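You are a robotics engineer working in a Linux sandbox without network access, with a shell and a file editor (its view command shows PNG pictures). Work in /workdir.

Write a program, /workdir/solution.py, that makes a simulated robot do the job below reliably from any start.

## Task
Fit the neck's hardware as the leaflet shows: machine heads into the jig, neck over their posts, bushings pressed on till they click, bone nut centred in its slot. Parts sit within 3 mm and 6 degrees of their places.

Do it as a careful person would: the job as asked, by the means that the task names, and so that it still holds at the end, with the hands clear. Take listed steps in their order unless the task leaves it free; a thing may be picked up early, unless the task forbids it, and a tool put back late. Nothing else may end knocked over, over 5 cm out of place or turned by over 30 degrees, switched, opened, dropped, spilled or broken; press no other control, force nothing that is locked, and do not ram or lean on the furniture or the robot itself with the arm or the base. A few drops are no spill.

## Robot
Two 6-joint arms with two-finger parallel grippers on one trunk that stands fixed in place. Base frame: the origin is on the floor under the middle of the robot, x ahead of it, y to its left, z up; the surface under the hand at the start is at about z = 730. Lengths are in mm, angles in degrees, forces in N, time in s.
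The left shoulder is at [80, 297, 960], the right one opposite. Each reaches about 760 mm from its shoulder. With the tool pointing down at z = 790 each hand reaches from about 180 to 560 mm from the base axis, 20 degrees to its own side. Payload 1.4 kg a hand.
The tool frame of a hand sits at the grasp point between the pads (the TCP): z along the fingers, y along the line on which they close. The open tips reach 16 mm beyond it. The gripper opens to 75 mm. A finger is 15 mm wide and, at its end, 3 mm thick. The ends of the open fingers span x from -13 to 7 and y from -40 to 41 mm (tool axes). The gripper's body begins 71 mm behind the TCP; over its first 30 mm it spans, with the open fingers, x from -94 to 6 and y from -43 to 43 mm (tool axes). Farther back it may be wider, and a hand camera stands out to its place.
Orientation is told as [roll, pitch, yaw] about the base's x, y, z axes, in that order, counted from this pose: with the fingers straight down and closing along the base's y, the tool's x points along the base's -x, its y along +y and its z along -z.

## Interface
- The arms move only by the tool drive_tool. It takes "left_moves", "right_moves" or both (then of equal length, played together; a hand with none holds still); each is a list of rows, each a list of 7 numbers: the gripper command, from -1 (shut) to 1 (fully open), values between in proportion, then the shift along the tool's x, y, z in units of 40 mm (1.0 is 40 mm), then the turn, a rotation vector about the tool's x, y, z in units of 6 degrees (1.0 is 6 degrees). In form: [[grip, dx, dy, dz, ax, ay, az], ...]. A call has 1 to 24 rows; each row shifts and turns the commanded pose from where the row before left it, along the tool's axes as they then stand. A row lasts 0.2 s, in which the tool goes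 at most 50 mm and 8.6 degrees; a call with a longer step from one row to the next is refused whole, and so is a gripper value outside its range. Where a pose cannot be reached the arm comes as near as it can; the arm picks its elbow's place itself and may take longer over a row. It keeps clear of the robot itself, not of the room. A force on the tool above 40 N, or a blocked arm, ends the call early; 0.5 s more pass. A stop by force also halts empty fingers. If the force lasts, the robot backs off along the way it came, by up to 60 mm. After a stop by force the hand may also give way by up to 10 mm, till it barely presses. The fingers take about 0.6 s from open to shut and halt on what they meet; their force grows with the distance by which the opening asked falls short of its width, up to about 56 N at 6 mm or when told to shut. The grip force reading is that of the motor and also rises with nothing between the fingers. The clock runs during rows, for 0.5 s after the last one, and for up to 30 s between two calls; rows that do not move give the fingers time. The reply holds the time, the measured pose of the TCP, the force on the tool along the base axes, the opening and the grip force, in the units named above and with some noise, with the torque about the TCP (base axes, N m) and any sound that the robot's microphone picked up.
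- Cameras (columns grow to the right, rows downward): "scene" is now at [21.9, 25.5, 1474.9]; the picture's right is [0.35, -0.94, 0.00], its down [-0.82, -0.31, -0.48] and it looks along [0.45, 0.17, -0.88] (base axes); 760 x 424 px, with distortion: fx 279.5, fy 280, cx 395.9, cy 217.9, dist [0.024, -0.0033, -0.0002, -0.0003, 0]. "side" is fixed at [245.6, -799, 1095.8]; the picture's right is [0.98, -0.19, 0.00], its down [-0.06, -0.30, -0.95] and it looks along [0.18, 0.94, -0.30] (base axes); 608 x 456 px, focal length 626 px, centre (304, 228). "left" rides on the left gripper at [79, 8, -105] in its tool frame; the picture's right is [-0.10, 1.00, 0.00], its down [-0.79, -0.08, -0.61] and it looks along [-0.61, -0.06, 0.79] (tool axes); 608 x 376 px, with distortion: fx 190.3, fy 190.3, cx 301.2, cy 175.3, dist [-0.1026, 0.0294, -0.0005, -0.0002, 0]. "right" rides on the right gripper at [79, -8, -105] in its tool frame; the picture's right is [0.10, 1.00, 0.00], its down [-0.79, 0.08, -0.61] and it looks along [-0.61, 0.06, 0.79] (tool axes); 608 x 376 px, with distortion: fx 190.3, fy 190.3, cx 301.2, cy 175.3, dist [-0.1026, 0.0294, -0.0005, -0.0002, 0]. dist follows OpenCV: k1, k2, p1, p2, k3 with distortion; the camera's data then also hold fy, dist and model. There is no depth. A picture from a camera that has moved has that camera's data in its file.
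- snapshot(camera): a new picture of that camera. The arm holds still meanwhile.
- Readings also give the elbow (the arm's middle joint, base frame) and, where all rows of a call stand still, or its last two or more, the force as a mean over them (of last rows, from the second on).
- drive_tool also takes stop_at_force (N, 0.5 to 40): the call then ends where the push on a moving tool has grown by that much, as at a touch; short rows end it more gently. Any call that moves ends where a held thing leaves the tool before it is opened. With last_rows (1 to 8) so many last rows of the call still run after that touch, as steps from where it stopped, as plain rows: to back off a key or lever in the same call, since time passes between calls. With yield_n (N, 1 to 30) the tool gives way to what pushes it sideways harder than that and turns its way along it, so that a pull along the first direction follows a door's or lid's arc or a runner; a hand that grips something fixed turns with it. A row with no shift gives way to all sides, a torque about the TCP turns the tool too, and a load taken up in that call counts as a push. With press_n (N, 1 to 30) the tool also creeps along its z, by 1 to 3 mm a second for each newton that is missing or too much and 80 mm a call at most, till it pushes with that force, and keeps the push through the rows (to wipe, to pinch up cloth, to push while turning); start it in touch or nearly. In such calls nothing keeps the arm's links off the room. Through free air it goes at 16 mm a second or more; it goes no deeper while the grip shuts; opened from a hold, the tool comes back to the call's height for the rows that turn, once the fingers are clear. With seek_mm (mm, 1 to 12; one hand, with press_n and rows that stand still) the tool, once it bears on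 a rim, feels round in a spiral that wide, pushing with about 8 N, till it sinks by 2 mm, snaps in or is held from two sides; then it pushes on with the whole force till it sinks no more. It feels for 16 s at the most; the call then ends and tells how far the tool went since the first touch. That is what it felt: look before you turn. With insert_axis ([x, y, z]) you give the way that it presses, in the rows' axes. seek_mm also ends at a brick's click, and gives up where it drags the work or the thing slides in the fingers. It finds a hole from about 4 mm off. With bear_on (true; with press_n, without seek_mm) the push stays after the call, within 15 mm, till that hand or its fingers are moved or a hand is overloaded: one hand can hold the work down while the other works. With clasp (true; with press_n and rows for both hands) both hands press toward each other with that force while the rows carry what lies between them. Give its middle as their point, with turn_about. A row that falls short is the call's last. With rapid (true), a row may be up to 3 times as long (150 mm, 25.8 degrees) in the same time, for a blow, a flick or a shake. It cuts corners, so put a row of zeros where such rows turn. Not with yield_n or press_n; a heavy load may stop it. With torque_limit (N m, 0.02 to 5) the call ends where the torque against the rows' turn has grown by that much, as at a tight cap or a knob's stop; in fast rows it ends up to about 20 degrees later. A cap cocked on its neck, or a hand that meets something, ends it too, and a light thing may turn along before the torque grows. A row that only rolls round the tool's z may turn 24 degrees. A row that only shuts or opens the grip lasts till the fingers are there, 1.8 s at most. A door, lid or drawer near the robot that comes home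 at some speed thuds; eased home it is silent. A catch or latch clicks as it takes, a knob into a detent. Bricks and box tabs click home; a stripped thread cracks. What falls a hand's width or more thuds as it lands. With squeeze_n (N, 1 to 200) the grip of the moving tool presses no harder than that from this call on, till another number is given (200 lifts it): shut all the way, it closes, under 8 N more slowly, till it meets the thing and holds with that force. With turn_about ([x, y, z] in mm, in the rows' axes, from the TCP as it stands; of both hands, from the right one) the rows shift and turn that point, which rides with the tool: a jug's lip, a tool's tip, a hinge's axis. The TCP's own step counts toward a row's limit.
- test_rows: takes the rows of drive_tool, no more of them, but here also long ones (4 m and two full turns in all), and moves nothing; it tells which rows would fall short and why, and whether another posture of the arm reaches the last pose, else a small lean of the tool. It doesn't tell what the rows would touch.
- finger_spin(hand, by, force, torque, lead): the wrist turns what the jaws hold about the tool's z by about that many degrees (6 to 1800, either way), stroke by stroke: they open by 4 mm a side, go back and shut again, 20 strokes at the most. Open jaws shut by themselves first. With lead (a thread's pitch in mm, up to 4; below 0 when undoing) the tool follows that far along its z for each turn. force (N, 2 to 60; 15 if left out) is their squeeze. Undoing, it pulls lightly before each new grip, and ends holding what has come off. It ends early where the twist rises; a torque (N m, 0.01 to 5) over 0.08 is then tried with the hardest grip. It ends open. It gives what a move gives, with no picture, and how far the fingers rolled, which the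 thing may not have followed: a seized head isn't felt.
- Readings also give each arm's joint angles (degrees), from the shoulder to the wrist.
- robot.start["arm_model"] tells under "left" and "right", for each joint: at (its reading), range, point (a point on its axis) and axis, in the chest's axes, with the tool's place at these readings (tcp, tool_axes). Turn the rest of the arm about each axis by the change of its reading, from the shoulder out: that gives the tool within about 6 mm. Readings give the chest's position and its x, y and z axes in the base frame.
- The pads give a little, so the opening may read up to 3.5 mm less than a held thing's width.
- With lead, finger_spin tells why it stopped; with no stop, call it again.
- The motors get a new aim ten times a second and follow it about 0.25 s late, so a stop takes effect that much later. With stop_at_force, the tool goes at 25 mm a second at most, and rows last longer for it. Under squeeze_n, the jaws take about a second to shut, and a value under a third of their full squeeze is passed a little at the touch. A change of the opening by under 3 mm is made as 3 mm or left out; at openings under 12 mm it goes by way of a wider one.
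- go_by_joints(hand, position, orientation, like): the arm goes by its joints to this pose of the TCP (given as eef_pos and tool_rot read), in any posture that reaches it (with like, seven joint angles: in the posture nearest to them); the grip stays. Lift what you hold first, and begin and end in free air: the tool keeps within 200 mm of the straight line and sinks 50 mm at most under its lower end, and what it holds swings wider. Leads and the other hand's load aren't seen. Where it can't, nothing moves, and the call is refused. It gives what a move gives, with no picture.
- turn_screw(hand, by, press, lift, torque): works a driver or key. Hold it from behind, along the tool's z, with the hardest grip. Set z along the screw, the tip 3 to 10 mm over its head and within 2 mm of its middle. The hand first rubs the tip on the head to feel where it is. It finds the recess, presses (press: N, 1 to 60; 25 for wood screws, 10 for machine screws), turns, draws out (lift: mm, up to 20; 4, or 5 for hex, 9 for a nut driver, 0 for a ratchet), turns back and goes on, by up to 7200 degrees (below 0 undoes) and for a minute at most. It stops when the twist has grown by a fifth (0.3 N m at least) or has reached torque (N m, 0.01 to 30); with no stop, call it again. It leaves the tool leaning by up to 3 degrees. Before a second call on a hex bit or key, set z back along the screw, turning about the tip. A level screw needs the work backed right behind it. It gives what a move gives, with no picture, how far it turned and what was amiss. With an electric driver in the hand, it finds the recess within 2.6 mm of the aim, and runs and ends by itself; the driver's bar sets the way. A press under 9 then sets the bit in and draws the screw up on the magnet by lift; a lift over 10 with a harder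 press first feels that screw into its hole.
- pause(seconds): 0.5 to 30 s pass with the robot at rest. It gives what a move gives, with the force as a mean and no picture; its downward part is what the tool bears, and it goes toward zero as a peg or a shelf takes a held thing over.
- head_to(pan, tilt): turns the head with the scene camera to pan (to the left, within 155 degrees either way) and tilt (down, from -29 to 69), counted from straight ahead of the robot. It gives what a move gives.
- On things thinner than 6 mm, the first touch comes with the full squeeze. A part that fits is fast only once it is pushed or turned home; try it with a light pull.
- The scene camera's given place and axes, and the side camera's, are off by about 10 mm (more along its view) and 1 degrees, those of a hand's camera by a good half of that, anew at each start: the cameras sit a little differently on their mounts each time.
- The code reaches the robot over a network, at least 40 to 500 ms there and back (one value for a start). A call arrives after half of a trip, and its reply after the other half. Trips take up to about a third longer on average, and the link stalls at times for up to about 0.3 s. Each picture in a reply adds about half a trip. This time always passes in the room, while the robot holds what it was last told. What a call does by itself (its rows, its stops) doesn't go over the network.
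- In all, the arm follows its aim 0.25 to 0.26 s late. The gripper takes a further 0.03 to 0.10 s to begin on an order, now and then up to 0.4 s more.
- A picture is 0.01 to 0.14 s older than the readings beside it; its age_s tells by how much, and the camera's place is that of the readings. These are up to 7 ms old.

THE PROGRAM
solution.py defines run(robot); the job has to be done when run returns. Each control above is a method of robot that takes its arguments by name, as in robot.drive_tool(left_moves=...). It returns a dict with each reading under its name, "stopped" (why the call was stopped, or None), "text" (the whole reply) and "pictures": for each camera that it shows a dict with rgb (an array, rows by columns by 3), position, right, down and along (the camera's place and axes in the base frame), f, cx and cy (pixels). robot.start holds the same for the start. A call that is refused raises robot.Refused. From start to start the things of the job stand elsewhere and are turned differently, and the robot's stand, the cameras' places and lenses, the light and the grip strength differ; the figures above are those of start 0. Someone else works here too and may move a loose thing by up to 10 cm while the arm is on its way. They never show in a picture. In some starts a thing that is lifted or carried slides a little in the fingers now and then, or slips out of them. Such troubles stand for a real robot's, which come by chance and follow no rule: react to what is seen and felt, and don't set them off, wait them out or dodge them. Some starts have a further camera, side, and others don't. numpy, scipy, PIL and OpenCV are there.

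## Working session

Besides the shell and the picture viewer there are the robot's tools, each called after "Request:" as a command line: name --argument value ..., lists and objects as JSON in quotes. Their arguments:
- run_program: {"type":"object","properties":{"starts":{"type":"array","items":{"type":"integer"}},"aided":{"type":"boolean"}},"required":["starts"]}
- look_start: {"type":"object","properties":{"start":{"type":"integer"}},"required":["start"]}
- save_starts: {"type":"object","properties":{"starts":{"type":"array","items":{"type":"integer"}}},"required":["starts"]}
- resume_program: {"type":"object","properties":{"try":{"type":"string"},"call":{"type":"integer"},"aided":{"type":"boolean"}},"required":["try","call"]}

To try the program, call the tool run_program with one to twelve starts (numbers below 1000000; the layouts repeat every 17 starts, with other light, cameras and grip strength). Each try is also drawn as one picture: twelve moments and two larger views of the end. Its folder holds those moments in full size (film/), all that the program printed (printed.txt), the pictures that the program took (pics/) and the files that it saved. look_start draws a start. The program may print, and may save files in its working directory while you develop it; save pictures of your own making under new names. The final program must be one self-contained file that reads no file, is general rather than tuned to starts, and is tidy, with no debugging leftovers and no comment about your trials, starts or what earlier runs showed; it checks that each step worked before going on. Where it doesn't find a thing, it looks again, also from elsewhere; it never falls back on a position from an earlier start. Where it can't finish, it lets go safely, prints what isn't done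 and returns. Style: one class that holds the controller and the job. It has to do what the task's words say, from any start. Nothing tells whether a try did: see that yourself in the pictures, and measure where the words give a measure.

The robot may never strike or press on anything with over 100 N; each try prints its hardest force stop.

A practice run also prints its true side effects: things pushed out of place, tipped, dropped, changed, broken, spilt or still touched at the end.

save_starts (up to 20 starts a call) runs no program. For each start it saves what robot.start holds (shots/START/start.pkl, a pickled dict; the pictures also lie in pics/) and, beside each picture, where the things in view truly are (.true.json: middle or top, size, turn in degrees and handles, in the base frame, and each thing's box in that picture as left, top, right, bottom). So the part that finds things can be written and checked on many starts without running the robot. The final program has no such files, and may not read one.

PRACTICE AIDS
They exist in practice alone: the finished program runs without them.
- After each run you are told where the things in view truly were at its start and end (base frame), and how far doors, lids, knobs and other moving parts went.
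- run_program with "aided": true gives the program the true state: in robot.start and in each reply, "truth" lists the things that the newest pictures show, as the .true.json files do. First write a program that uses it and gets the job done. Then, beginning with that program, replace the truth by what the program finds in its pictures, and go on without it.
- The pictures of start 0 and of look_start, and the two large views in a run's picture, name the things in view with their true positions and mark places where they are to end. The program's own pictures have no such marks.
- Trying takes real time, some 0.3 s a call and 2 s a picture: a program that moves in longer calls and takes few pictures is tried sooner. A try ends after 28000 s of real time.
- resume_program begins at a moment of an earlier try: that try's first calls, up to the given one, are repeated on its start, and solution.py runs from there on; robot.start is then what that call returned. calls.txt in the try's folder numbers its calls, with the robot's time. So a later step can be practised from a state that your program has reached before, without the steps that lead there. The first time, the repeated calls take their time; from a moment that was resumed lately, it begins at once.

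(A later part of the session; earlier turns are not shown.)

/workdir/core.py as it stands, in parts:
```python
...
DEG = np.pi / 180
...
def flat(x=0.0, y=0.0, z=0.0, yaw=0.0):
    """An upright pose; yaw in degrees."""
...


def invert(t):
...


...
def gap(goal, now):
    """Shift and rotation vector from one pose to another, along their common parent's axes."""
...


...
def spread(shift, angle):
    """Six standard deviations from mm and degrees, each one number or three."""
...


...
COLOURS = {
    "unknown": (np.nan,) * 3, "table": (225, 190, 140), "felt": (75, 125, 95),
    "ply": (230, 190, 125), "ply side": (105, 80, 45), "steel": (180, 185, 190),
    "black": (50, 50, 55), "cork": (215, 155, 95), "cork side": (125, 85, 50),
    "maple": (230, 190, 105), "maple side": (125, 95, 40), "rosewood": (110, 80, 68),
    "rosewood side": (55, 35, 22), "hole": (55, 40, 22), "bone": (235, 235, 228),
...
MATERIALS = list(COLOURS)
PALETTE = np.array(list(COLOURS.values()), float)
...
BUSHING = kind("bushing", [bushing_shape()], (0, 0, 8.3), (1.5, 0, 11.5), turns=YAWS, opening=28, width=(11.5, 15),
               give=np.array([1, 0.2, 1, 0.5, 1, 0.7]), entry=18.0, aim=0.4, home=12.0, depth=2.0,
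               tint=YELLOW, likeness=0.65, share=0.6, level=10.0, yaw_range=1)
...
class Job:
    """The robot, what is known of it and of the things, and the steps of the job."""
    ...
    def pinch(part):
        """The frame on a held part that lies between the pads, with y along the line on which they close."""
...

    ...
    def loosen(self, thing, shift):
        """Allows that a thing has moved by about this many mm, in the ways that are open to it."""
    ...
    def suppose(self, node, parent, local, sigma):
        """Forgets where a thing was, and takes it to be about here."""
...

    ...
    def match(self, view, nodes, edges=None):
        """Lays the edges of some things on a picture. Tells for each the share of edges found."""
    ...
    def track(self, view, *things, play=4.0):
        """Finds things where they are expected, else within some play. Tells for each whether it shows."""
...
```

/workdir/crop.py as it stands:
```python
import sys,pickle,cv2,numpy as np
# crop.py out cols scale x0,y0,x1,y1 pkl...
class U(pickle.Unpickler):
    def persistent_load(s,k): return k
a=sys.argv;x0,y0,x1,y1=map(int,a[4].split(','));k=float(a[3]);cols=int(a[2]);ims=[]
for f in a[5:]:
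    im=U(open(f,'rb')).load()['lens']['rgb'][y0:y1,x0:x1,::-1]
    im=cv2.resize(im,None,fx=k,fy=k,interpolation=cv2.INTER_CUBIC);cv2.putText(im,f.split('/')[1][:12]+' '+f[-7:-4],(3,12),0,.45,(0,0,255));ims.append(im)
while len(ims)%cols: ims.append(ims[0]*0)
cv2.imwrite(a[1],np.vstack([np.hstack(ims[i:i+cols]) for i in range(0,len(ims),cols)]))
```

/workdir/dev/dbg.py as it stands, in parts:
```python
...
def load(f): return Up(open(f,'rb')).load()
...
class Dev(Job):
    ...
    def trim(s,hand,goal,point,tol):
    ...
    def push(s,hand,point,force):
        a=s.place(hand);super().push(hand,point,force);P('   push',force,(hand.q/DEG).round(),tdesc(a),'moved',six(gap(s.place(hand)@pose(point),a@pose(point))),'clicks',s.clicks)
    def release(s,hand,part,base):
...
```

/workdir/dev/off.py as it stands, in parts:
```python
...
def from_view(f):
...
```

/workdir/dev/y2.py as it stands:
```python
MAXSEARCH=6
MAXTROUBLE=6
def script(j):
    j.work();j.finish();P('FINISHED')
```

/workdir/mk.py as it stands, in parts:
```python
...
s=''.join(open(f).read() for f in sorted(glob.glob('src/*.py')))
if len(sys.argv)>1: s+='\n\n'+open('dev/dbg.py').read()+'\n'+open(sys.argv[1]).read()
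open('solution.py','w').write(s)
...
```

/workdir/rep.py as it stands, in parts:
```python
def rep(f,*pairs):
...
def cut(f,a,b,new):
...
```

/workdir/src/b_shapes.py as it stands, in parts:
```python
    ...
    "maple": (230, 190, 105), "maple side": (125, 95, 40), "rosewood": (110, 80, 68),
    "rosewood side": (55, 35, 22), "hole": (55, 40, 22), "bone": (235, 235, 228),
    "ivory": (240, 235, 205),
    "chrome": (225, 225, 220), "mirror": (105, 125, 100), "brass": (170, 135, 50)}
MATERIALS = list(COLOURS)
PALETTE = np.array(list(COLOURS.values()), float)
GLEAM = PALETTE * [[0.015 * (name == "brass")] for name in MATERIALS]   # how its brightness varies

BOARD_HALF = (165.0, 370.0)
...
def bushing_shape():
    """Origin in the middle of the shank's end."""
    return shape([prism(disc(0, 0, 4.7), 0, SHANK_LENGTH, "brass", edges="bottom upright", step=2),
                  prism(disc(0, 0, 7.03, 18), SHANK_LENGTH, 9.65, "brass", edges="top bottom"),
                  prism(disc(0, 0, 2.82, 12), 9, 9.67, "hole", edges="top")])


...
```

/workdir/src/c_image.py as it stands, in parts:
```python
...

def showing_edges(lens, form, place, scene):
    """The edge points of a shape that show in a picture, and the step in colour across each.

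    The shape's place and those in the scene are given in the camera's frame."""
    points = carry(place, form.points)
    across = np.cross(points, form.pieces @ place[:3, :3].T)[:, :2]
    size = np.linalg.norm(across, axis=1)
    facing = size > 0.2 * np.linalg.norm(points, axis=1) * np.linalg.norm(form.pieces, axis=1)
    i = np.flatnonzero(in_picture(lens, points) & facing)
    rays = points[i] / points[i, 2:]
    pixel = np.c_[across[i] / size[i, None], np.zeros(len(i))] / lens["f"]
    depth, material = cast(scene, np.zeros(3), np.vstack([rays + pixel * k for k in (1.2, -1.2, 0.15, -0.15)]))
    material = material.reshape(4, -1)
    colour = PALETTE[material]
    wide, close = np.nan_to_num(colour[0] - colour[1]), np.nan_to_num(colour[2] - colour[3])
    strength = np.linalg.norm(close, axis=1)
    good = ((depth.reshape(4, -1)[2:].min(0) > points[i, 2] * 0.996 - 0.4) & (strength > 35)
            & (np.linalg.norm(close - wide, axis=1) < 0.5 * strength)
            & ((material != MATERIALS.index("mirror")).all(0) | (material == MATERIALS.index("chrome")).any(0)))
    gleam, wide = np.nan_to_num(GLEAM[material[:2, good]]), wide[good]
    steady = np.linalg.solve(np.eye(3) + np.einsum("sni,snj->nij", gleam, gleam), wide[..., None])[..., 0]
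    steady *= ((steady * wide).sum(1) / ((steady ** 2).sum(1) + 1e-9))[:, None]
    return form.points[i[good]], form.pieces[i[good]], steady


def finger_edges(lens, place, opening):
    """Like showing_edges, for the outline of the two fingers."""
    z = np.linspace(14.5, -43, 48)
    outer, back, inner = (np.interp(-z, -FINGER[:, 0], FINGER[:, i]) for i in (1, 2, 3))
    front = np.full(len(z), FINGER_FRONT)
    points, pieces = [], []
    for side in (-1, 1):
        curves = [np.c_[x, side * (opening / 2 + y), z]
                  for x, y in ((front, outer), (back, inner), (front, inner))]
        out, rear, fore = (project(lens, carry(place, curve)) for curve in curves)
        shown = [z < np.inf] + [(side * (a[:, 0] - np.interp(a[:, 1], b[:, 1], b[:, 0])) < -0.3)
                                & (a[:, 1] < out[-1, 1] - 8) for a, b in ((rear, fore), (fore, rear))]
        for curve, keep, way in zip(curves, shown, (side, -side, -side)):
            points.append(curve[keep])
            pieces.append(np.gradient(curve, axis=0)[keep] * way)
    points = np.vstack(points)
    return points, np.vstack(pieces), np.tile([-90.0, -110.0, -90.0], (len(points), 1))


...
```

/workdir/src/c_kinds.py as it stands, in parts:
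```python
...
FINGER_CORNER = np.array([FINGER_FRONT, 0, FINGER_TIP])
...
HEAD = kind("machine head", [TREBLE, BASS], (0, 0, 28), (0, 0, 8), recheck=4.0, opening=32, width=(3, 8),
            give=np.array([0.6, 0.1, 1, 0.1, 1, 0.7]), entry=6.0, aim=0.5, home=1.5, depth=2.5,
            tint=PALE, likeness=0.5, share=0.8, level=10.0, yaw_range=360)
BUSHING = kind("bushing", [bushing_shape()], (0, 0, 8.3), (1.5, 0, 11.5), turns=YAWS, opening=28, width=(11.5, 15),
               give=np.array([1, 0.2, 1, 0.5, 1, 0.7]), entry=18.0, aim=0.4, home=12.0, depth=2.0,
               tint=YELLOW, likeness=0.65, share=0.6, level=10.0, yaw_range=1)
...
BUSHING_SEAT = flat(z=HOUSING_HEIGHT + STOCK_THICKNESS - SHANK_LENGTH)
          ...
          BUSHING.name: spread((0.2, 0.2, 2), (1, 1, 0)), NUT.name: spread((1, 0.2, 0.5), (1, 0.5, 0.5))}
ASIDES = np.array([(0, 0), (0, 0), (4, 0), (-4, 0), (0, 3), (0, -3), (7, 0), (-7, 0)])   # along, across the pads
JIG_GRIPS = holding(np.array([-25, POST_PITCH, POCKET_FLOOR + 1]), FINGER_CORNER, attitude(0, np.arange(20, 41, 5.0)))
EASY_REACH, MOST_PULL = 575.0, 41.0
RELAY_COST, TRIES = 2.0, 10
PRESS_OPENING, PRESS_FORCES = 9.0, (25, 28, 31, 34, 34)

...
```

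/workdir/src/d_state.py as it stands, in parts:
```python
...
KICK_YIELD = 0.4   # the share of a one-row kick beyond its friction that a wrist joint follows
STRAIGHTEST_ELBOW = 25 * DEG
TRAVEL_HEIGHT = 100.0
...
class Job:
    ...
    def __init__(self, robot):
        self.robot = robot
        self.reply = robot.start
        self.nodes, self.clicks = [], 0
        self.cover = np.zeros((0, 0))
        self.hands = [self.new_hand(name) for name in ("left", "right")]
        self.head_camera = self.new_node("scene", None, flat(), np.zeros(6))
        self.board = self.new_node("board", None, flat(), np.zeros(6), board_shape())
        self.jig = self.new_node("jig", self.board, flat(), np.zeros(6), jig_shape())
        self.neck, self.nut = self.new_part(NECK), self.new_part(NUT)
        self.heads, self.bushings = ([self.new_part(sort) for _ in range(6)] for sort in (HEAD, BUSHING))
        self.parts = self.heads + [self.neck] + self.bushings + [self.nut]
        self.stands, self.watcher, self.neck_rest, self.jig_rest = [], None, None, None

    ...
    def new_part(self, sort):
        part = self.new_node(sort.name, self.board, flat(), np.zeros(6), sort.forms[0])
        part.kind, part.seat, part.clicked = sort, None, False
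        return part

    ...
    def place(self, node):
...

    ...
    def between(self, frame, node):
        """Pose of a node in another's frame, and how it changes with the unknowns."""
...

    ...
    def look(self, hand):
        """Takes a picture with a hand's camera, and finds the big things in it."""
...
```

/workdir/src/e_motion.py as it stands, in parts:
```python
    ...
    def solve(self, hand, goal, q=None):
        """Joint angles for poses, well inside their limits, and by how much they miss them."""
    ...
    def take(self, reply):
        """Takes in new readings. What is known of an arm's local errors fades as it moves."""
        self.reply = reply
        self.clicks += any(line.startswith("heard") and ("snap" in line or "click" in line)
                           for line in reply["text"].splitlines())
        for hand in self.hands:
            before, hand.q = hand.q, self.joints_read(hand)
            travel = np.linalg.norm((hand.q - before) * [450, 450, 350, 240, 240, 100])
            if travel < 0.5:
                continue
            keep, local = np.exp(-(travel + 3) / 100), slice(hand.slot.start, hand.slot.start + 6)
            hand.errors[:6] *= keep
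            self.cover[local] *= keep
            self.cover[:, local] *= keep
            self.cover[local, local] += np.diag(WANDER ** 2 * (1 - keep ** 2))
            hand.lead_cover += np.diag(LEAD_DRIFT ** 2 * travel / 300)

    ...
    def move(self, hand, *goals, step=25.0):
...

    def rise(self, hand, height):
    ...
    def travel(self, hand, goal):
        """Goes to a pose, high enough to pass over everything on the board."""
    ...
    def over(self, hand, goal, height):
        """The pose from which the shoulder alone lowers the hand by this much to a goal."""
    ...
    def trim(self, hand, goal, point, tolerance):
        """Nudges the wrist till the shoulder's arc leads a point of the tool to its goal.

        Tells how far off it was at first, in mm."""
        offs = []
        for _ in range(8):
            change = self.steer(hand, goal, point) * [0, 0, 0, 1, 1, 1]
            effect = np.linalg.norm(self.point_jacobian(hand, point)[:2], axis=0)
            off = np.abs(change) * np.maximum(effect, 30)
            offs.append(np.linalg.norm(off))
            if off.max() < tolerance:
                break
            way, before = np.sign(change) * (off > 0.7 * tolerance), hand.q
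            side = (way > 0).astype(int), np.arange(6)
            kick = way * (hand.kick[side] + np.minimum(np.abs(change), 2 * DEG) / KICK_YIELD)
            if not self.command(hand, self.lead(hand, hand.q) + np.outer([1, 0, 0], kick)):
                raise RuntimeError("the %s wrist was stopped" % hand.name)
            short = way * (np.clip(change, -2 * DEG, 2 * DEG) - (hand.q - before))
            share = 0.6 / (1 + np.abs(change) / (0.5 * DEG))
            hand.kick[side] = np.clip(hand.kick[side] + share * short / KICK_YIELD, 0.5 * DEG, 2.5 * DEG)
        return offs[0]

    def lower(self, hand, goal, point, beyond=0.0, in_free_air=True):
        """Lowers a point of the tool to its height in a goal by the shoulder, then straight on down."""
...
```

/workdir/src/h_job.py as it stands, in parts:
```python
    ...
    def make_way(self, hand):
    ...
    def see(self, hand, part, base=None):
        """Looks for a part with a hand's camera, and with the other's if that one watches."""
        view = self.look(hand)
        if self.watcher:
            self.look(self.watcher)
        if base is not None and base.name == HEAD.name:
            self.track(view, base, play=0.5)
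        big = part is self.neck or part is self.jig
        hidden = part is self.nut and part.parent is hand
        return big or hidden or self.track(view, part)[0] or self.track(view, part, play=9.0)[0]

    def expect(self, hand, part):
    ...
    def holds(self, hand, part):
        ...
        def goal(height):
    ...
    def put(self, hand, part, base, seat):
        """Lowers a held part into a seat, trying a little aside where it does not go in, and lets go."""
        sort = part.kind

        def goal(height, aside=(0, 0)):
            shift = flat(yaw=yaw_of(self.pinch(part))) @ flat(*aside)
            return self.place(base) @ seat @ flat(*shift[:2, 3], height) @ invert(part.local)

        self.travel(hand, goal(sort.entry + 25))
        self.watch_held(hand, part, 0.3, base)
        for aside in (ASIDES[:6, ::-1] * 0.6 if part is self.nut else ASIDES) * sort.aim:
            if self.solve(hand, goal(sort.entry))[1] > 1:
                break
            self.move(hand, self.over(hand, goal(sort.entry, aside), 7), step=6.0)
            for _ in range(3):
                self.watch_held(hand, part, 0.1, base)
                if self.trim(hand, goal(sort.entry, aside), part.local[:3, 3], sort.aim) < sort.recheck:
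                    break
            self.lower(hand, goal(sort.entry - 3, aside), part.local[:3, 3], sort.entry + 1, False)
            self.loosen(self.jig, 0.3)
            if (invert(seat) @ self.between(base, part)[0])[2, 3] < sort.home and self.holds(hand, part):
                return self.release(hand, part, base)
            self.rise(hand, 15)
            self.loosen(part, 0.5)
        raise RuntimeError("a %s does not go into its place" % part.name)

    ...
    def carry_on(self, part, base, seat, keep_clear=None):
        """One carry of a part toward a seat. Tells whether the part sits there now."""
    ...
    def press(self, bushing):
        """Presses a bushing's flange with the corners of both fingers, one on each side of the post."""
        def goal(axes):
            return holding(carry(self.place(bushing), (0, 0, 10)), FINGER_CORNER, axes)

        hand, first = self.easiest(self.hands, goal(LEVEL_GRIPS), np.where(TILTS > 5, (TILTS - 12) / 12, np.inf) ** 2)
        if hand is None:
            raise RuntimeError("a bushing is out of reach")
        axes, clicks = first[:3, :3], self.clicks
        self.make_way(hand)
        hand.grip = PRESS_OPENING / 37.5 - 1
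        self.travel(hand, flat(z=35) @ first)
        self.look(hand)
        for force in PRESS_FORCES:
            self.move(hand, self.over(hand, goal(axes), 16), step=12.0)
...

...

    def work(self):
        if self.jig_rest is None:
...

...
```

```bash
cd /workdir && sed -n 66,99p runs/026_start31/log.txt | cut -c1-150; sed -n 152,200p runs/026_start29/log.txt | cut -c1-190; python crop.py v/a.png 4 2 200,60,420,260 runs/026_start31/im/{005,006,010,011}.pkl
```

```text
VIEW 5 left t=51.9 call=16 cpu=22 [450.2 42.2 859.1 y-30 t10]
    match boar5 jig6 neck7 [0.97 0.99 0.69] [ 594. 1091.  666.] surp 1.6 [ 2.08  5.42 -1.16 -0.28  0.09 -1.82]
    match treb13 [1.] [122.] surp 0.7 [ 0.25 -0.47 -0.02  0.02 -0.01  3.63]
    match bass13 [0.59] [128.] surp 3.9 [ 0.05  0.56  0.02 -0.   -0.02 17.57]
    match treb13 [1.] [122.] surp 0.7 [ 0.25 -0.47 -0.02  0.02 -0.01  3.63]
   choose treb13 True [-8.4 -70.2 -0.0 y-176.4 l0.0] err [-0.3 -0.2  0.5] true treb [470.0, 27.0, 757.0] y-86.0 l0
    match bush15 [0.58] [44.] surp 0.1 [-0.04  0.25  0.02  0.01 -0.01  0.  ]
   choose bush15 False [-42.6 22.0 8.0 y0.0 l0.0] 
    match bush15 [0.83] [41.] surp 0.2 [ 0.1   0.44  0.02 -0.01 -0.02  0.  ]
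    match bush15 [0.83] [41.] surp 0.2 [ 0.1   0.44  0.02 -0.01 -0.02  0.  ]
   choose bush15 True [-42.5 -18.1 8.0 y0.0 l0.0] err [-0.5 -0.1  0. ] true bras [452.0, 82.0, 752.0] y90.0 l0
    match bush16 [0.93] [53.] surp 0.1 [ 0.03 -0.16  0.03  0.03 -0.03  0.  ]
    match bush16 [0.93] [53.] surp 0.1 [ 0.03 -0.16  0.03  0.03 -0.03  0.  ]
   choose bush16 True [-42.6 62.3 8.0 y-0.0 l0.0] err [-0.6  0.3  0. ] true bras [452.0, 162.0, 752.0] y90.0 l0
    match bush17 [0.98] [38.] surp 0.7 [ 1.59  0.38  0.02 -0.01  0.02 -0.  ]
    match bush17 [0.98] [38.] surp 0.7 [ 1.59  0.38  0.02 -0.01  0.02 -0.  ]
   choose bush17 True [-0.6 22.3 8.0 y-0.0 l0.0] err [-0.5  0.3  0. ] true bras [494.0, 122.0, 752.0] y90.0 l0
    match bush18 [0.9] [34.] surp 0.6 [ 1.49  0.56  0.02 -0.01  0.04  0.  ]
    match bush18 [0.9] [34.] surp 0.6 [ 1.49  0.56  0.02 -0.01  0.04  0.  ]
   choose bush18 True [-0.6 -18.0 8.0 y-0.0 l0.0] err [-0.6  0.   0. ] true bras [494.0, 82.0, 752.0] y90.0 l0
    match bush19 [0.88] [43.] surp 0.8 [ 1.42  1.33  0.04 -0.01  0.04  0.  ]
    match bush19 [0.88] [43.] surp 0.8 [ 1.42  1.33  0.04 -0.01  0.04  0.  ]
   choose bush19 True [-0.7 62.3 8.0 y-0.0 l0.0] err [-0.7  0.3  0. ] true bras [494.0, 162.0, 752.0] y90.0 l0
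    moved 7 short [ 0.04  0.1   0.58 -0.83  0.14  0.1 ] [ 0.6 -0.1 -3.4] F [2.6, -0.2, 1.7]
VIEW 6 left t=62.9 call=20 cpu=28 [465.6 161.1 863.0 y-0 t-0]
    match boar5 jig6 neck7 [1.   0.99 0.55] [ 516. 1343.  628.] surp 1.7 [-2.41  1.42 -0.78  0.06  0.15 -0.  ]
    match boar5 jig6 neck7 [1.   0.99 0.55] [ 517. 1341.  631.] surp 1.2 [-2.67  1.06 -0.72  0.1   0.11  0.03]
    match bush20 [0.48] [35.] surp 0.3 [-0.78  0.02  0.    0.01  0.01  0.  ]
   choose bush20 False [-42.6 23.0 8.0 y0.0 l0.0] 
    match nut8 [1.] [82.] surp 0.3 [ 0.15 -0.63 -0.   -0.    0.01 -0.3 ]
    match nut8 [1.] [82.] surp 0.3 [ 0.15 -0.63 -0.   -0.    0.01 -0.3 ]
   choose nut8 True [-21.8 119.9 8.0 y-0.3 l0.0] err [-0.8 -0.1 -0. ] true bone [473.0, 220.0, 752.0] y-90.0 l0
    moved 14 short [ 0.04  0.06 -0.42  0.24 -0.22  0.02] [ 1.3 -0.3  1.4] F [0.1, 0.2, 0.8]
    moved 8 short [-0.09  0.    0.04 -0.1  -0.01  0.03] [ 0.2 -0.5 -0.3] F [0.4, -0.8, -0.4]
    match boar5 jig6 neck7 [0.98 0.91 0.  ] [ 569. 1661.    0.] surp 5.4 [ 4.89 -2.02  2.73  0.12  0.42  0.09]
    match treb14 [0.92] [146.] surp 0.7 [ 0.11  0.02  0.02 -0.15 -0.4  -0.62]
      treb14 True [82.5 -211.6 23.6 y179.3 l3.0] err [0.7 0.1 2.4] true treb [459.0, 37.0, 778.0] y-90.0 l5
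    trim 8.0 -> [-13.44   6.82] yaw 0.18 8 kicks [1.2 1.7 1.2 2.5 1.5 1.4]
VIEW 17 left t=156.4 call=71 cpu=37 [480.5 36.3 824.7 y-24 t6]
    match boar5 jig6 neck7 [0.97 0.91 0.  ] [ 603. 1690.    0.] surp 4.2 [ 5.15 -1.04  0.91  0.1   0.    0.03]
    match treb14 [0.93] [118.] surp 1.2 [-0.08  0.09 -0.2  -0.07 -0.06 -0.56]
      treb14 True [91.2 -217.3 41.5 y179.5 l5.8] err [0.6 0.7 1.6] true treb [467.0, 31.0, 796.0] y-90.0 l8
    trim 11.7 -> [-8.96  4.15] yaw 0.13 8 kicks [1.2 1.7 1.2 2.5 1.3 1.5]
VIEW 18 left t=170.2 call=81 cpu=38 [478.8 37.0 843.8 y-23 t7]
    match boar5 jig6 neck7 [0.96 0.88 0.  ] [ 634. 1637.    0.] surp 2.6 [-0.07  0.1   0.5   0.25  0.55  0.12]
    match treb14 [0.92] [138.] surp 0.9 [-0.05  0.06 -0.06 -0.02 -0.02 -0.38]
      treb14 True [94.3 -217.8 62.4 y179.7 l7.2] err [1.4 0.3 3.1] true treb [469.0, 31.0, 815.0] y-90.0 l9
    trim 7.4 -> [-5.14  3.73] yaw -0.04 8 kicks [1.2 1.6 1.2 2.5 1.3 1.6]
    moved 26 short [ 0.05  2.12 -1.06 -0.14  0.32 -0.09] [ -0.5   0.9 -13.3] F [-2.7, 1.6, -0.6]
    moved 4 short [-0.05  1.44 -1.16  2.63 -0.02  0.01] [-8.2  5.5 -5.9] F [-0.1, 0.1, -0.7]
    moved 5 short [-0.05 -0.17 -1.09  1.91  0.09 -0.13] [-2.5  2.5  6.7] F [3.5, -1.9, -0.8]
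VIEW 19 left t=196.4 call=95 cpu=39 [468.1 42.7 807.9 y-23 t2]
    match boar5 jig6 neck7 [0.99 0.93 0.  ] [ 563. 1621.    0.] surp 4.0 [-1.25  2.44  2.03  0.56  0.84  0.15]
    match treb14 [0.94] [143.] surp 1.7 [ 0.09 -0.11  0.13  0.04  0.08 -1.59]
      treb14 True [81.6 -212.7 26.5 y178.5 l2.9] err [1.8 0.2 2.3] true treb [457.0, 36.0, 781.0] y-91.0 l5
    trim 6.3 -> [-0.89 -0.04] yaw 0.04 8 kicks [1.2 1.6 1.2 2.1 1.2 2. ]
VIEW 20 left t=210.0 call=105 cpu=39 [474.6 39.4 844.2 y-21 t6]
    match boar5 jig6 neck7 [0.97 0.89 0.  ] [ 624. 1639.    0.] surp 3.5 [ 3.48 -0.67  0.85 -0.17 -0.47  0.09]
    match treb14 [0.77] [107.] surp 1.0 [-0.04  0.   -0.2  -0.07 -0.04 -0.46]
      treb14 True [87.4 -214.7 59.2 y179.6 l5.4] err [-0.1  0.2  1.4] true treb [464.0, 34.0, 814.0] y-91.0 l7
    trim 1.7 -> [-5.19  4.37] yaw -0.33 8 kicks [2.3 1.5 1.2 2.1 1.6 1.8]
   !! stopped in row 24 (left hand): the force on the tool passed its limit at 40 N (the readings are from after the stop); the commanded pose is now the measured one ['stopped in row 24 (le
    moved 26 short [-0.01  0.66 -1.33  0.67  0.3  -0.01] [1.  0.4 0. ] F [3.6, -1.3, 0.0]
   release treb14 on jig6 [-16.2 32.0 10.2 y-179.6 l1.5] w 4.5
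    fingers 32 -> 32.6
    moved 6 short [-0.01  1.96 -0.68  3.56  0.11  0.  ] [-13.8   9.2 -11. ] F [1.0, -0.1, -1.0]
VIEW 21 left t=232.6 call=118 cpu=40 [475.2 36.1 824.9 y-21 t5]
    match boar5 jig6 neck7 [0.96 0.82 0.  ] [ 610. 1736.    0.] surp 2.7 [ 2.05 -1.82  1.76 -0.09  0.11  0.04]
    match treb14 [0.01] [106.] surp 0.4 [ 0.09 -0.3  -0.16  0.43  0.25  0.02]
    match treb14 [0.91] [144.] surp 3.7 [-11.63   6.12  12.99   3.49   7.8   -6.37]
      treb14 True [90.0 -215.9 22.4 y174.3 l10.1] err [ 0.1 -0.8  0.1] true treb [465.0, 36.0, 777.0] y-96.0 l11
CARRIED treb14 False
MARK carry call=118 t=232.6
PLAN treb14 [474.2 38.5 761.0 y175.0 l10.1] left from [466.9 42.4 795.8 y-36 t25] to boar5 [376.1 507.1 774.4 y31 t15] cpu 1.4
    moved 17 short [-0.02  1.35  0.93 -1.49  0.12 -0.14] [ -0.4   1.  -14.1] F [0.0, 1.5, -1.0]
VIEW 22 left t=241.8 call=122 cpu=42 [469.5 40.1 866.7 y-36 t26]
    match boar5 jig6 neck7 [0.95 0.93 0.  ] [ 542. 1399.    0.] surp 3.2 [-4.17  2.93 -1.34  0.45  0.31 -0.02]
    match treb14 [0.92] [143.] surp 0.8 [ 0.01  0.3   0.35  1.17  0.43 -0.15]
      treb14 True [89.7 -216.1 22.8 y174.1 l11.0] err [-0.2 -0.7  0.3] true treb [465.0, 36.0, 777.0] y-96.0 l11
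    moved 6 short [ 0.02  1.53  0.01 -0.1  -0.04  0.47] [ -3.1   1.2 -12.4] F [-0.2, -0.9, 0.3]
VIEW 23 left t=245.1 call=124 cpu=42 [473.2 39.1 825.9 y-37 t29]
    match boar5 jig6 neck7 [0.99 0.89 0.  ] [ 540. 1522.    0.] surp 1.6 [-0.25  0.88 -1.11  0.    0.02  0.18]
    match treb14 [0.9] [147.] surp 0.6 [ 0.05 -0.04  0.41  0.41  0.46  0.07]
```

View /workdir/v/a.png

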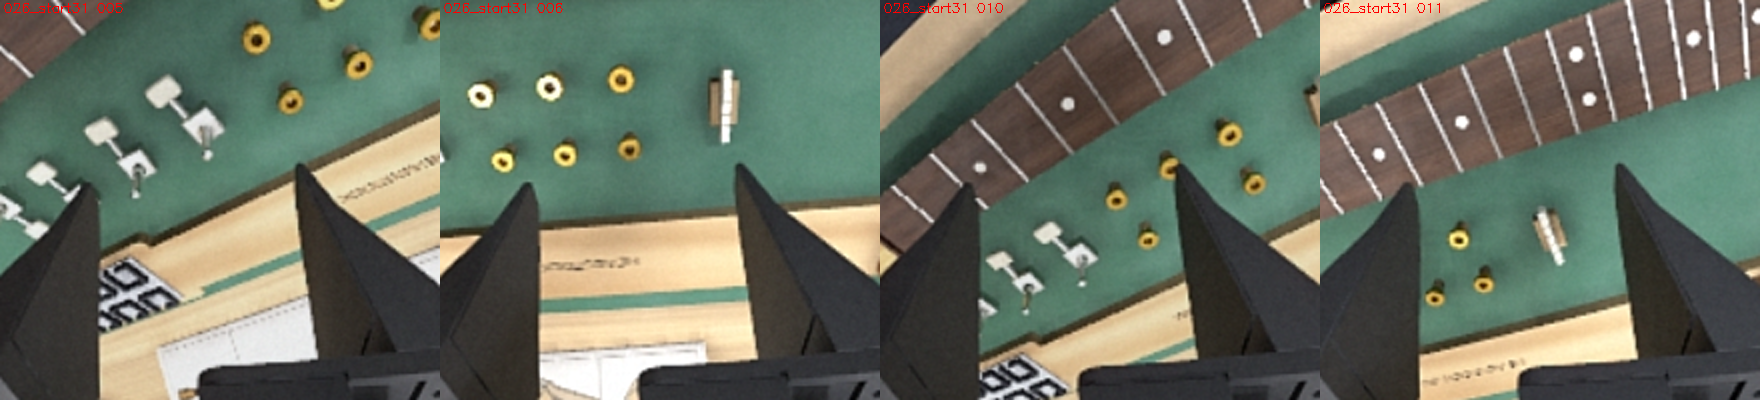

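```bash
cd /workdir && cat > dev/elbows.py <<'EOF'
exec(open('/workdir/dev/off.py').read())
import re
out=[];tr=[]
for f in sorted(glob.glob('/workdir/runs/02[56]_*/log.txt')):
    L=open(f).read().split('\n');run=f.split('/')[3]
    for i,l in enumerate(L):
        if l.startswith('VIEW'): n=int(l.split()[1]);h=l.split()[2]
        m=re.match(r'    trim (\S+) -> \[(.*?)\]',l)
        if m:
            try: d=load(f'/workdir/runs/{run}/im/{n:03d}.pkl')['state']
            except Exception as e: continue
            hd=[x for x in d['hands'] if x.name==h][0]
            tr.append((hd.q[2]/DEG,np.linalg.norm([float(x) for x in m[2].split()]),int(l.split('kicks')[0].split()[-1]),run,n))
e=np.array([t[:3] for t in tr])
for a in range(15,75,5):
    k=(e[:,0]>=a)&(e[:,0]<a+5)
    if k.any(): print(a,k.sum(),np.percentile(e[k,1],[50,90,100]),e[k,2].mean().round(1))
print([(round(t[0]),round(t[1],1),t[3][4:],t[3][:3],t[4]) for t in tr if t[1]>2.2 or t[0]<38])
EOF
python dev/elbows.py
```

```text
25 6 [ 6.57 12.47 15.07] 6.8
40 3 [0.62 0.72 0.74] 4.7
45 38 [0.45 0.69 1.55] 2.0
50 80 [0.42 0.71 1.29] 2.0
55 205 [0.45 0.69 1.12] 1.8
60 148 [0.41 0.69 1.12] 2.0
65 91 [0.38 0.65 1.7 ] 2.4
70 53 [0.43 0.74 1.17] 1.7
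[(29, np.float64(0.1), 'start29', '026', 15), (25, np.float64(15.1), 'start29', '026', 16), (25, np.float64(9.9), 'start29', '026', 17), (25, np.float64(6.4), 'start29', '026', 18), (26, np.float64(0.9), 'start29', '026', 19), (27, np.float64(6.8), 'start29', '026', 20)]
```

```bash
cd /workdir && cat > dev/bush.py <<'EOF'
exec(open('/workdir/dev/off.py').read())
import re
cache='/tmp/off/bush.pkl'
if not os.path.exists(cache):
    items=[]
    for f in sorted(glob.glob('/workdir/runs/026_*/log.txt')):
        L=open(f).read().split('\n');run=f.split('/')[3];held=False;done=set()
        for i,l in enumerate(L):
            if l.startswith('VIEW'): n=int(l.split()[1])
            if l.startswith('   in hand'): held=True
            if l.startswith('   release'): held=False
            m=re.match(r'      bush(\d+) \w+ .* err \[(.*?)\]',l)
            if m and n not in done and np.abs([float(x) for x in m[2].split()]).max()<2 : done.add(n);items.append((run,n,int(m[1]),'held' if held else 'lying'))
            if l.startswith('CARRIED bush'): b=int(l.split()[1][4:])
            if l.startswith('MARK press') and L[i-1].startswith('CARRIED'):
                k=[int(x.split()[1]) for x in L[i:i+12] if x.startswith('VIEW')][0]
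                items.append((run,k,b,'absent' if (run[-2:],k) in(('19',78),('25',89),('29',107)) else 'post'))
    pickle.dump(items,open(cache,'wb'))
items=pickle.load(open(cache,'rb'))
data=[]
for run,n,b,tag in items[::1]:
    if tag in('held','lying') and n%2 and run[-2:] not in('29','31','32'): continue
    j,v=from_view(run+'/im/%03d.pkl'%n);j.track(v,j.board,j.jig,j.neck);data.append((j,v,j.nodes[b],tag,run,n))
j0,v0=from_view('026_start31/im/007.pkl')
for n in (5,6,10,11):
  for b in range(6):
    j,v=from_view('026_start31/im/%03d.pkl'%n);j.track(v,j.board,j.jig,j.neck);p=j.bushings[b]
    for q in j.bushings: q.found=False
    j.suppose(p,j.board,flat(-42.4*(b%2),(-18,22,62)[b//2],8),spread((1,1,.1),.2));data.append((j,v,p,'far','31',n))
def ev(name):
    R={}
    for j,v,p,tag,run,n in data:
        r=Job.match(j,v,[p])
        if r.lesson is not None: R.setdefault(tag,[]).append((r.share[0],r.length[0]))
    print(name,*[f'{k}: {np.percentile(np.array(x)[:,0],[0,5,25,50] if k!="absent" else [0,100])} L{np.median(np.array(x)[:,1]):.0f}' for k,x in R.items()],sep=' | ')
EOF
cat > /tmp/t1.py <<'EOF'
exec(open('/workdir/dev/bush.py').read())
ev('now')
code=open('/workdir/src/c_image.py').read()
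code=code[code.index('def showing_edges'):code.index('def finger_edges')]
code=code.replace('np.einsum("sni,snj->nij", gleam, gleam)','np.einsum("snki,snkj->nij", gleam, gleam)')
exec(code)
for a,b in((.015,.5),(.015,1),(.015,2),(.008,1),(.008,2),(.004,1),(0,1),(0,0)):
    GLEAM=np.array([[np.array(COLOURS[m])*a*(m=='brass'),np.array([.6,.8,1])*b*(m=='brass')] for m in MATERIALS])
    ev((a,b))
EOF
python /tmp/t1.py
```

```text
now | lying: [0.69 0.75 0.82 0.86] L46 | held: [0.16 0.53 0.8  0.89] L35 | absent: [0.18 0.34] L12 | post: [0.68 0.85 0.92 0.95] L13 | far: [0.42 0.47 0.63 0.82] L32
(0.015, 0.5) | lying: [0.68 0.74 0.81 0.84] L46 | held: [0.2  0.51 0.79 0.91] L34 | absent: [0.17 0.34] L13 | post: [0.68 0.85 0.92 0.97] L13 | far: [0.43 0.45 0.66 0.84] L32
(0.015, 1) | lying: [0.64 0.71 0.78 0.82] L45 | held: [0.16 0.5  0.78 0.87] L33 | absent: [0.18 0.34] L13 | post: [0.68 0.85 0.92 0.98] L14 | far: [0.44 0.45 0.79 0.89] L31
(0.015, 2) | lying: [0.47 0.6  0.65 0.73] L43 | held: [0.15 0.42 0.67 0.79] L30 | absent: [0.18 0.35] L15 | post: [0.69 0.83 0.92 1.  ] L16 | far: [0.41 0.46 0.85 0.89] L30
(0.008, 1) | lying: [0.51 0.62 0.66 0.74] L50 | held: [0.21 0.44 0.67 0.8 ] L37 | absent: [0.18 0.39] L20 | post: [0.6  0.81 0.93 1.  ] L22 | far: [0.49 0.65 0.84 0.87] L35
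(0.008, 2) | lying: [0.39 0.53 0.61 0.65] L47 | held: [0.17 0.35 0.54 0.77] L33 | absent: [0.18 0.34] L18 | post: [0.46 0.81 0.93 1.  ] L20 | far: [0.67 0.73 0.8  0.83] L33
(0.004, 1) | lying: [0.43 0.54 0.62 0.66] L52 | held: [0.13 0.38 0.56 0.76] L40 | absent: [0.18 0.32] L22 | post: [0.45 0.86 0.93 1.  ] L24 | far: [0.69 0.7  0.78 0.83] L36
(0, 1) | lying: [0.42 0.53 0.62 0.66] L53 | held: [0.13 0.37 0.52 0.73] L41 | absent: [0.18 0.33] L20 | post: [0.48 0.85 0.93 1.  ] L22 | far: [0.66 0.68 0.75 0.78] L37
(0, 0) | lying: [0.44 0.56 0.64 0.66] L55 | held: [0.14 0.39 0.53 0.74] L43 | absent: [0.18 0.35] L22 | post: [0.44 0.81 0.93 0.99] L24 | far: [0.68 0.7  0.76 0.78] L38
```

```bash
cd /workdir && cat > /tmp/t1.py <<'EOF'
import sys;sys.path.insert(0,'/workdir')
exec(open('/workdir/dev/bush.py').read())
code=open('/workdir/src/c_image.py').read()
code=code[code.index('def showing_edges'):code.index('def finger_edges')]
code=code.replace('np.einsum("sni,snj->nij", gleam, gleam)','np.einsum("snki,snkj->nij", gleam, gleam)')
exec(code)
F=BUSHING.forms[0]
MATERIALS.append('gold');COLOURS['gold']=(200,160,60)
F.materials[F.first[1]]=len(MATERIALS)-1
for top,a,b,c in(((170,135,50),.015,0,0),((170,135,50),.015,2,0),((200,160,60),.008,2,0),((200,160,60),.004,1,0),((200,160,60),.004,2,0),((200,160,60),.0,1,0),((200,160,60),.004,1,.5)):
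    COLOURS['gold']=top;PALETTE=np.array(list(COLOURS.values()),float)
    GLEAM=np.array([[np.array(COLOURS[m])*{'brass':.015,'gold':a}.get(m,0),np.array([.6,.8,1])*{'brass':c,'gold':b}.get(m,0)] for m in MATERIALS])
    ev((top,a,b,c))
EOF
python /tmp/t1.py
```

```text
((170, 135, 50), 0.015, 0, 0) | lying: [0.69 0.75 0.82 0.86] L46 | held: [0.16 0.53 0.8  0.89] L35 | absent: [0.18 0.34] L12 | post: [0.68 0.85 0.92 0.95] L13 | far: [0.42 0.47 0.63 0.82] L32
((170, 135, 50), 0.015, 2, 0) | lying: [0.65 0.75 0.81 0.85] L42 | held: [0.17 0.52 0.79 0.91] L30 | absent: [0.16 0.31] L13 | post: [0.72 0.85 0.92 1.  ] L15 | far: [0.39 0.46 0.89 0.93] L30
((200, 160, 60), 0.008, 2, 0) | lying: [0.55 0.71 0.78 0.85] L55 | held: [0.11 0.43 0.68 0.8 ] L37 | absent: [0.21 0.47] L13 | post: [0.64 0.75 0.88 0.95] L15 | far: [0.77 0.8  0.88 0.93] L39
((200, 160, 60), 0.004, 1, 0) | lying: [0.6  0.71 0.8  0.86] L59 | held: [0.14 0.43 0.7  0.79] L42 | absent: [0.18 0.35] L16 | post: [0.64 0.74 0.89 0.94] L18 | far: [0.73 0.84 0.88 0.92] L43
((200, 160, 60), 0.004, 2, 0) | lying: [0.53 0.69 0.78 0.85] L56 | held: [0.11 0.42 0.66 0.79] L38 | absent: [0.2  0.37] L14 | post: [0.65 0.74 0.9  0.94] L15 | far: [0.72 0.79 0.87 0.91] L41
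((200, 160, 60), 0.0, 1, 0) | lying: [0.58 0.7  0.79 0.86] L60 | held: [0.15 0.43 0.68 0.77] L43 | absent: [0.16 0.37] L18 | post: [0.55 0.77 0.9  0.94] L18 | far: [0.73 0.8  0.86 0.9 ] L44
((200, 160, 60), 0.004, 1, 0.5) | lying: [0.58 0.7  0.79 0.85] L59 | held: [0.14 0.42 0.69 0.79] L42 | absent: [0.17 0.45] L16 | post: [0.64 0.75 0.89 0.94] L18 | far: [0.76 0.8  0.88 0.91] L43
```

```bash
cd /workdir && cat > /tmp/t1.py <<'EOF'
import sys;sys.path.insert(0,'/workdir')
exec(open('/workdir/dev/bush.py').read())
code=open('/workdir/src/c_image.py').read()
code=code[code.index('def showing_edges'):code.index('def finger_edges')]
code=code.replace('np.einsum("sni,snj->nij", gleam, gleam)','np.einsum("snki,snkj->nij", gleam, gleam)')
exec(code)
F=BUSHING.forms[0]
MATERIALS.append('gold');COLOURS['gold']=(200,160,60)
F.materials[F.first[1]]=len(MATERIALS)-1
BUSHING.give=np.array([.4,.2,1,.5,1,.7])
def loose():
    S=[];G=[]
    for j,v,p,tag,run,n in data:
        if tag!='held': continue
        r=Job.match(j,v,[p]);c=j.cover.copy();j.loosen(p,3);r2=Job.match(j,v,[p]);j.cover=c
        if r2.lesson is None: continue
        S.append(invert(j.pinch(p))[:3,:3]@r2.lesson[2][:3]);g=r2.share[0]*r2.length[0]/max(r.length[0],r2.length[0])-r.share[0]
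        if r.share[0]<.6 and g>.2: G.append((run[-2:],n,round(float(r.share[0]),2),round(float(g),2),S[-1].round(1).tolist()))
    S=np.array(S);print('   shift mean',S.mean(0),'sd',S.std(0),G)
for top,a,b,c in(((170,135,50),.015,0,0),((185,148,55),.008,1,0),((170,135,50),.006,1,0),((200,160,60),.004,1,0)):
    COLOURS['gold']=top;PALETTE=np.array(list(COLOURS.values()),float)
    GLEAM=np.array([[np.array(COLOURS[m])*{'brass':.015,'gold':a}.get(m,0),np.array([.6,.8,1])*{'brass':c,'gold':b}.get(m,0)] for m in MATERIALS])
    ev((top,a,b,c));loose()
EOF
python /tmp/t1.py
```

```text
((170, 135, 50), 0.015, 0, 0) | lying: [0.69 0.75 0.82 0.86] L46 | held: [0.16 0.53 0.8  0.89] L35 | absent: [0.18 0.34] L12 | post: [0.68 0.85 0.92 0.95] L13 | far: [0.42 0.47 0.63 0.82] L32
   shift mean [ 0.02 -0.09 -0.07] sd [0.31 0.13 0.41] [('29', 104, 0.37, 0.23, [-0.2, 0.0, -0.8]), ('32', 112, 0.16, 0.23, [0.6, 0.4, 1.0])]
((185, 148, 55), 0.008, 1, 0) | lying: [0.65 0.76 0.83 0.87] L51 | held: [0.16 0.46 0.75 0.88] L37 | absent: [0.17 0.31] L13 | post: [0.72 0.86 0.92 1.  ] L14 | far: [0.52 0.72 0.91 0.93] L37
   shift mean [ 0.09 -0.08 -0.01] sd [0.33 0.13 0.73] []
((170, 135, 50), 0.006, 1, 0) | lying: [0.68 0.79 0.83 0.86] L48 | held: [0.2  0.51 0.79 0.86] L36 | absent: [0.13 0.25] L17 | post: [0.63 0.83 0.92 1.  ] L18 | far: [0.73 0.81 0.89 0.93] L35
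   shift mean [ 0.08 -0.09 -0.08] sd [0.33 0.13 0.29] []
((200, 160, 60), 0.004, 1, 0) | lying: [0.6  0.71 0.8  0.86] L59 | held: [0.14 0.43 0.7  0.79] L42 | absent: [0.18 0.35] L16 | post: [0.64 0.74 0.89 0.94] L18 | far: [0.73 0.84 0.88 0.92] L43
   shift mean [ 0.13 -0.09 -0.02] sd [0.56 0.14 0.62] [('29', 98, 0.31, 0.25, [1.0, -0.3, -0.4]), ('32', 111, 0.14, 0.2, [0.6, 0.3, 6.0])]
```

```bash
cd /workdir && cp -r src src_026 && cat > /tmp/e.py <<'EOF'
import sys;sys.path.insert(0,'/workdir')
from rep import *
rep('src/b_shapes.py',
('''    "rosewood side": (55, 35, 22), "hole": (55, 40, 22), "bone": (235, 235, 228),
    "ivory": (240, 235, 205),
    "chrome": (225, 225, 220), "mirror": (105, 125, 100), "brass": (170, 135, 50)}
''','''    "rosewood side": (55, 35, 22), "hole": (55, 40, 22), "bone": (235, 235, 228),
    "ivory": (240, 235, 205), "chrome": (225, 225, 220), "mirror": (105, 125, 100),
    "brass": (170, 135, 50), "brass top": (170, 135, 50)}
'''),
('''GLEAM = PALETTE * [[0.015 * (name == "brass")] for name in MATERIALS]   # how its brightness varies
''','''GLEAM = np.zeros((len(MATERIALS), 2, 3))   # two ways in which a shiny material's colour varies
GLEAM[-2:] = [(2.55, 2.0, 0.75), (0, 0, 0)], [(1.0, 0.8, 0.3), (0.6, 0.8, 1.0)]
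'''),
('''9.65, "brass", edges="top bottom")''','''9.65, "brass top", "brass", "top bottom")'''))
rep('src/c_image.py',
('''    gleam, wide = np.nan_to_num(GLEAM[material[:2, good]]), wide[good]
    steady = np.linalg.solve(np.eye(3) + np.einsum("sni,snj->nij", gleam, gleam), wide[..., None])[..., 0]
''','''    gleam, wide = GLEAM[material[:2, good]], wide[good]
    steady = np.linalg.solve(np.eye(3) + np.einsum("snki,snkj->nij", gleam, gleam), wide[..., None])[..., 0]
'''))
rep('src/c_kinds.py',
('give=np.array([1, 0.2, 1, 0.5, 1, 0.7]), entry=18.0, aim=0.4, home=12.0','give=np.array([0.4, 0.2, 1, 0.5, 1, 0.7]), entry=18.0, aim=0.4, home=9.0'),
('ASIDES = np.array([(0, 0), (0, 0), (4, 0), (-4, 0), (0, 3), (0, -3), (7, 0), (-7, 0)])','ASIDES = np.array([(0, 0), (-1, 0), (-4, 0), (3, 0), (0, 3), (0, -3), (-7, 0), (6, 0)])'),
('RELAY_COST, TRIES = 2.0, 10','RELAY_COST, TRIES = 2.0, 12'),
('PRESS_OPENING, PRESS_FORCES = 9.0, (25, 28, 31, 34, 34)','PRESS_OPENING, FIRST_PRESS, HARDEST_PRESS = 9.0, 25.0, 34.0'))
rep('src/d_state.py',
('STRAIGHTEST_ELBOW = 25 * DEG','STRAIGHTEST_ELBOW, WORKING_ELBOW = 25 * DEG, 34 * DEG'),
('self.nodes, self.clicks = [], 0','self.nodes, self.click_heard = [], False'),
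('part.kind, part.seat, part.clicked = sort, None, False','part.kind, part.seat, part.presses, part.clicked = sort, None, 0, False'))
rep('src/e_motion.py',
('''        self.clicks += any(line.startswith("heard") and ("snap" in line or "click" in line)
                           for line in reply["text"].splitlines())
''','''        self.click_heard |= any(line.startswith("heard") and ("snap" in line or "click" in line)
                                for line in reply["text"].splitlines())
'''),
('''        return offs[0]
''','''        if offs[-1] > 5:
            raise RuntimeError("the %s wrist does not follow" % hand.name)
        return offs[0]
'''))
rep('src/h_job.py',
('''        big = part is self.neck or part is self.jig
        hidden = part is self.nut and part.parent is hand
        return big or hidden or self.track(view, part)[0] or self.track(view, part, play=9.0)[0]
''','''        if part is self.neck or part is self.jig:
            return True
        if part.parent is hand and part.kind is not HEAD:   # the fingers hide too much to doubt the grip
            if part.kind is BUSHING:
                self.track(view, part, play=3.0)
            return True
        return self.track(view, part)[0] or self.track(view, part, play=9.0)[0]
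'''),
('''            if self.solve(hand, goal(sort.entry))[1] > 1:
                break
''','''            q, miss = self.solve(hand, goal(sort.entry))
            if miss > 1 or q[2] < WORKING_ELBOW:
                break
'''),
('''            if (invert(seat) @ self.between(base, part)[0])[2, 3] < sort.home and self.holds(hand, part):
''','''            x, y, z = (invert(seat) @ self.between(base, part)[0])[:3, 3]
            if z < sort.home and np.hypot(x, y) < 4 and self.holds(hand, part):
'''))
cut('src/h_job.py','        axes, clicks = first[:3, :3], self.clicks','    def work(self):','''        axes = first[:3, :3]
        self.make_way(hand)
        hand.grip = PRESS_OPENING / 37.5 - 1
        self.travel(hand, flat(z=35) @ first)
        seen = self.match(self.look(hand), [bushing])
        if bushing.presses and seen.length[0] > 6 and seen.share[0] < 0.4:
            bushing.seat, bushing.found, bushing.presses = None, False, 0
            raise RuntimeError("a bushing is not on its post")
        self.move(hand, self.over(hand, goal(axes), 16), step=12.0)
        self.look(hand)
        self.trim(hand, goal(axes), FINGER_CORNER, 0.6)
        self.lower(hand, goal(axes), FINGER_CORNER, 3.0, False)
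        if gap(self.place(hand), goal(axes))[2] < 7.5:
            self.push(hand, FINGER_CORNER, min(FIRST_PRESS + 3 * bushing.presses, HARDEST_PRESS))
        bushing.presses += 1
        self.loosen(self.jig, 0.5)
        self.rise(hand, 22)

    def fit_bushing(self, head):
        """One step toward a pressed bushing on a head's post. Tells whether it has clicked."""
        bushing = next((part for part in self.bushings if part.parent is head and part.seat is not None), None)
        if bushing is None:
            bushing = min((part for part in self.bushings if part.seat is None),
                          key=lambda part: np.linalg.norm(self.between(head, part)[0][:3, 3]))
            self.click_heard = False
            if not self.carry_on(bushing, head, BUSHING_SEAT):
                return False
        if not (self.click_heard or bushing.clicked):
            self.press(bushing)
        bushing.clicked |= self.click_heard
        return bushing.clicked

''')
rep('dev/dbg.py',("'clicks',s.clicks","'click',s.click_heard"))
EOF
python /tmp/e.py && cat rep.py && grep -n "def work" -B3 -A3 src/h_job.py && python mk.py dev/y2.py && python -c "import solution" && rm -f log.txt
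```

```text
def rep(f,*pairs):
    f=f if '/' in f else 'src/'+f
    s=open('/workdir/'+f).read()
    for a,b in pairs:
        assert a in s,(f,a)
        s=s.replace(a,b)
    open('/workdir/'+f,'w').write(s)
def cut(f,a,b,new):
    f=f if '/' in f else 'src/'+f
    s=open('/workdir/'+f).read();i=s.index(a);k=s.index(b,i) if b else len(s)
    open('/workdir/'+f,'w').write(s[:i]+new+s[k:])
298-        bushing.clicked |= self.click_heard
299-        return bushing.clicked
300-
301:    def work(self):
302-        if self.jig_rest is None:
303-            self.survey()
304-        if all(head.seat is None for head in self.heads):
```

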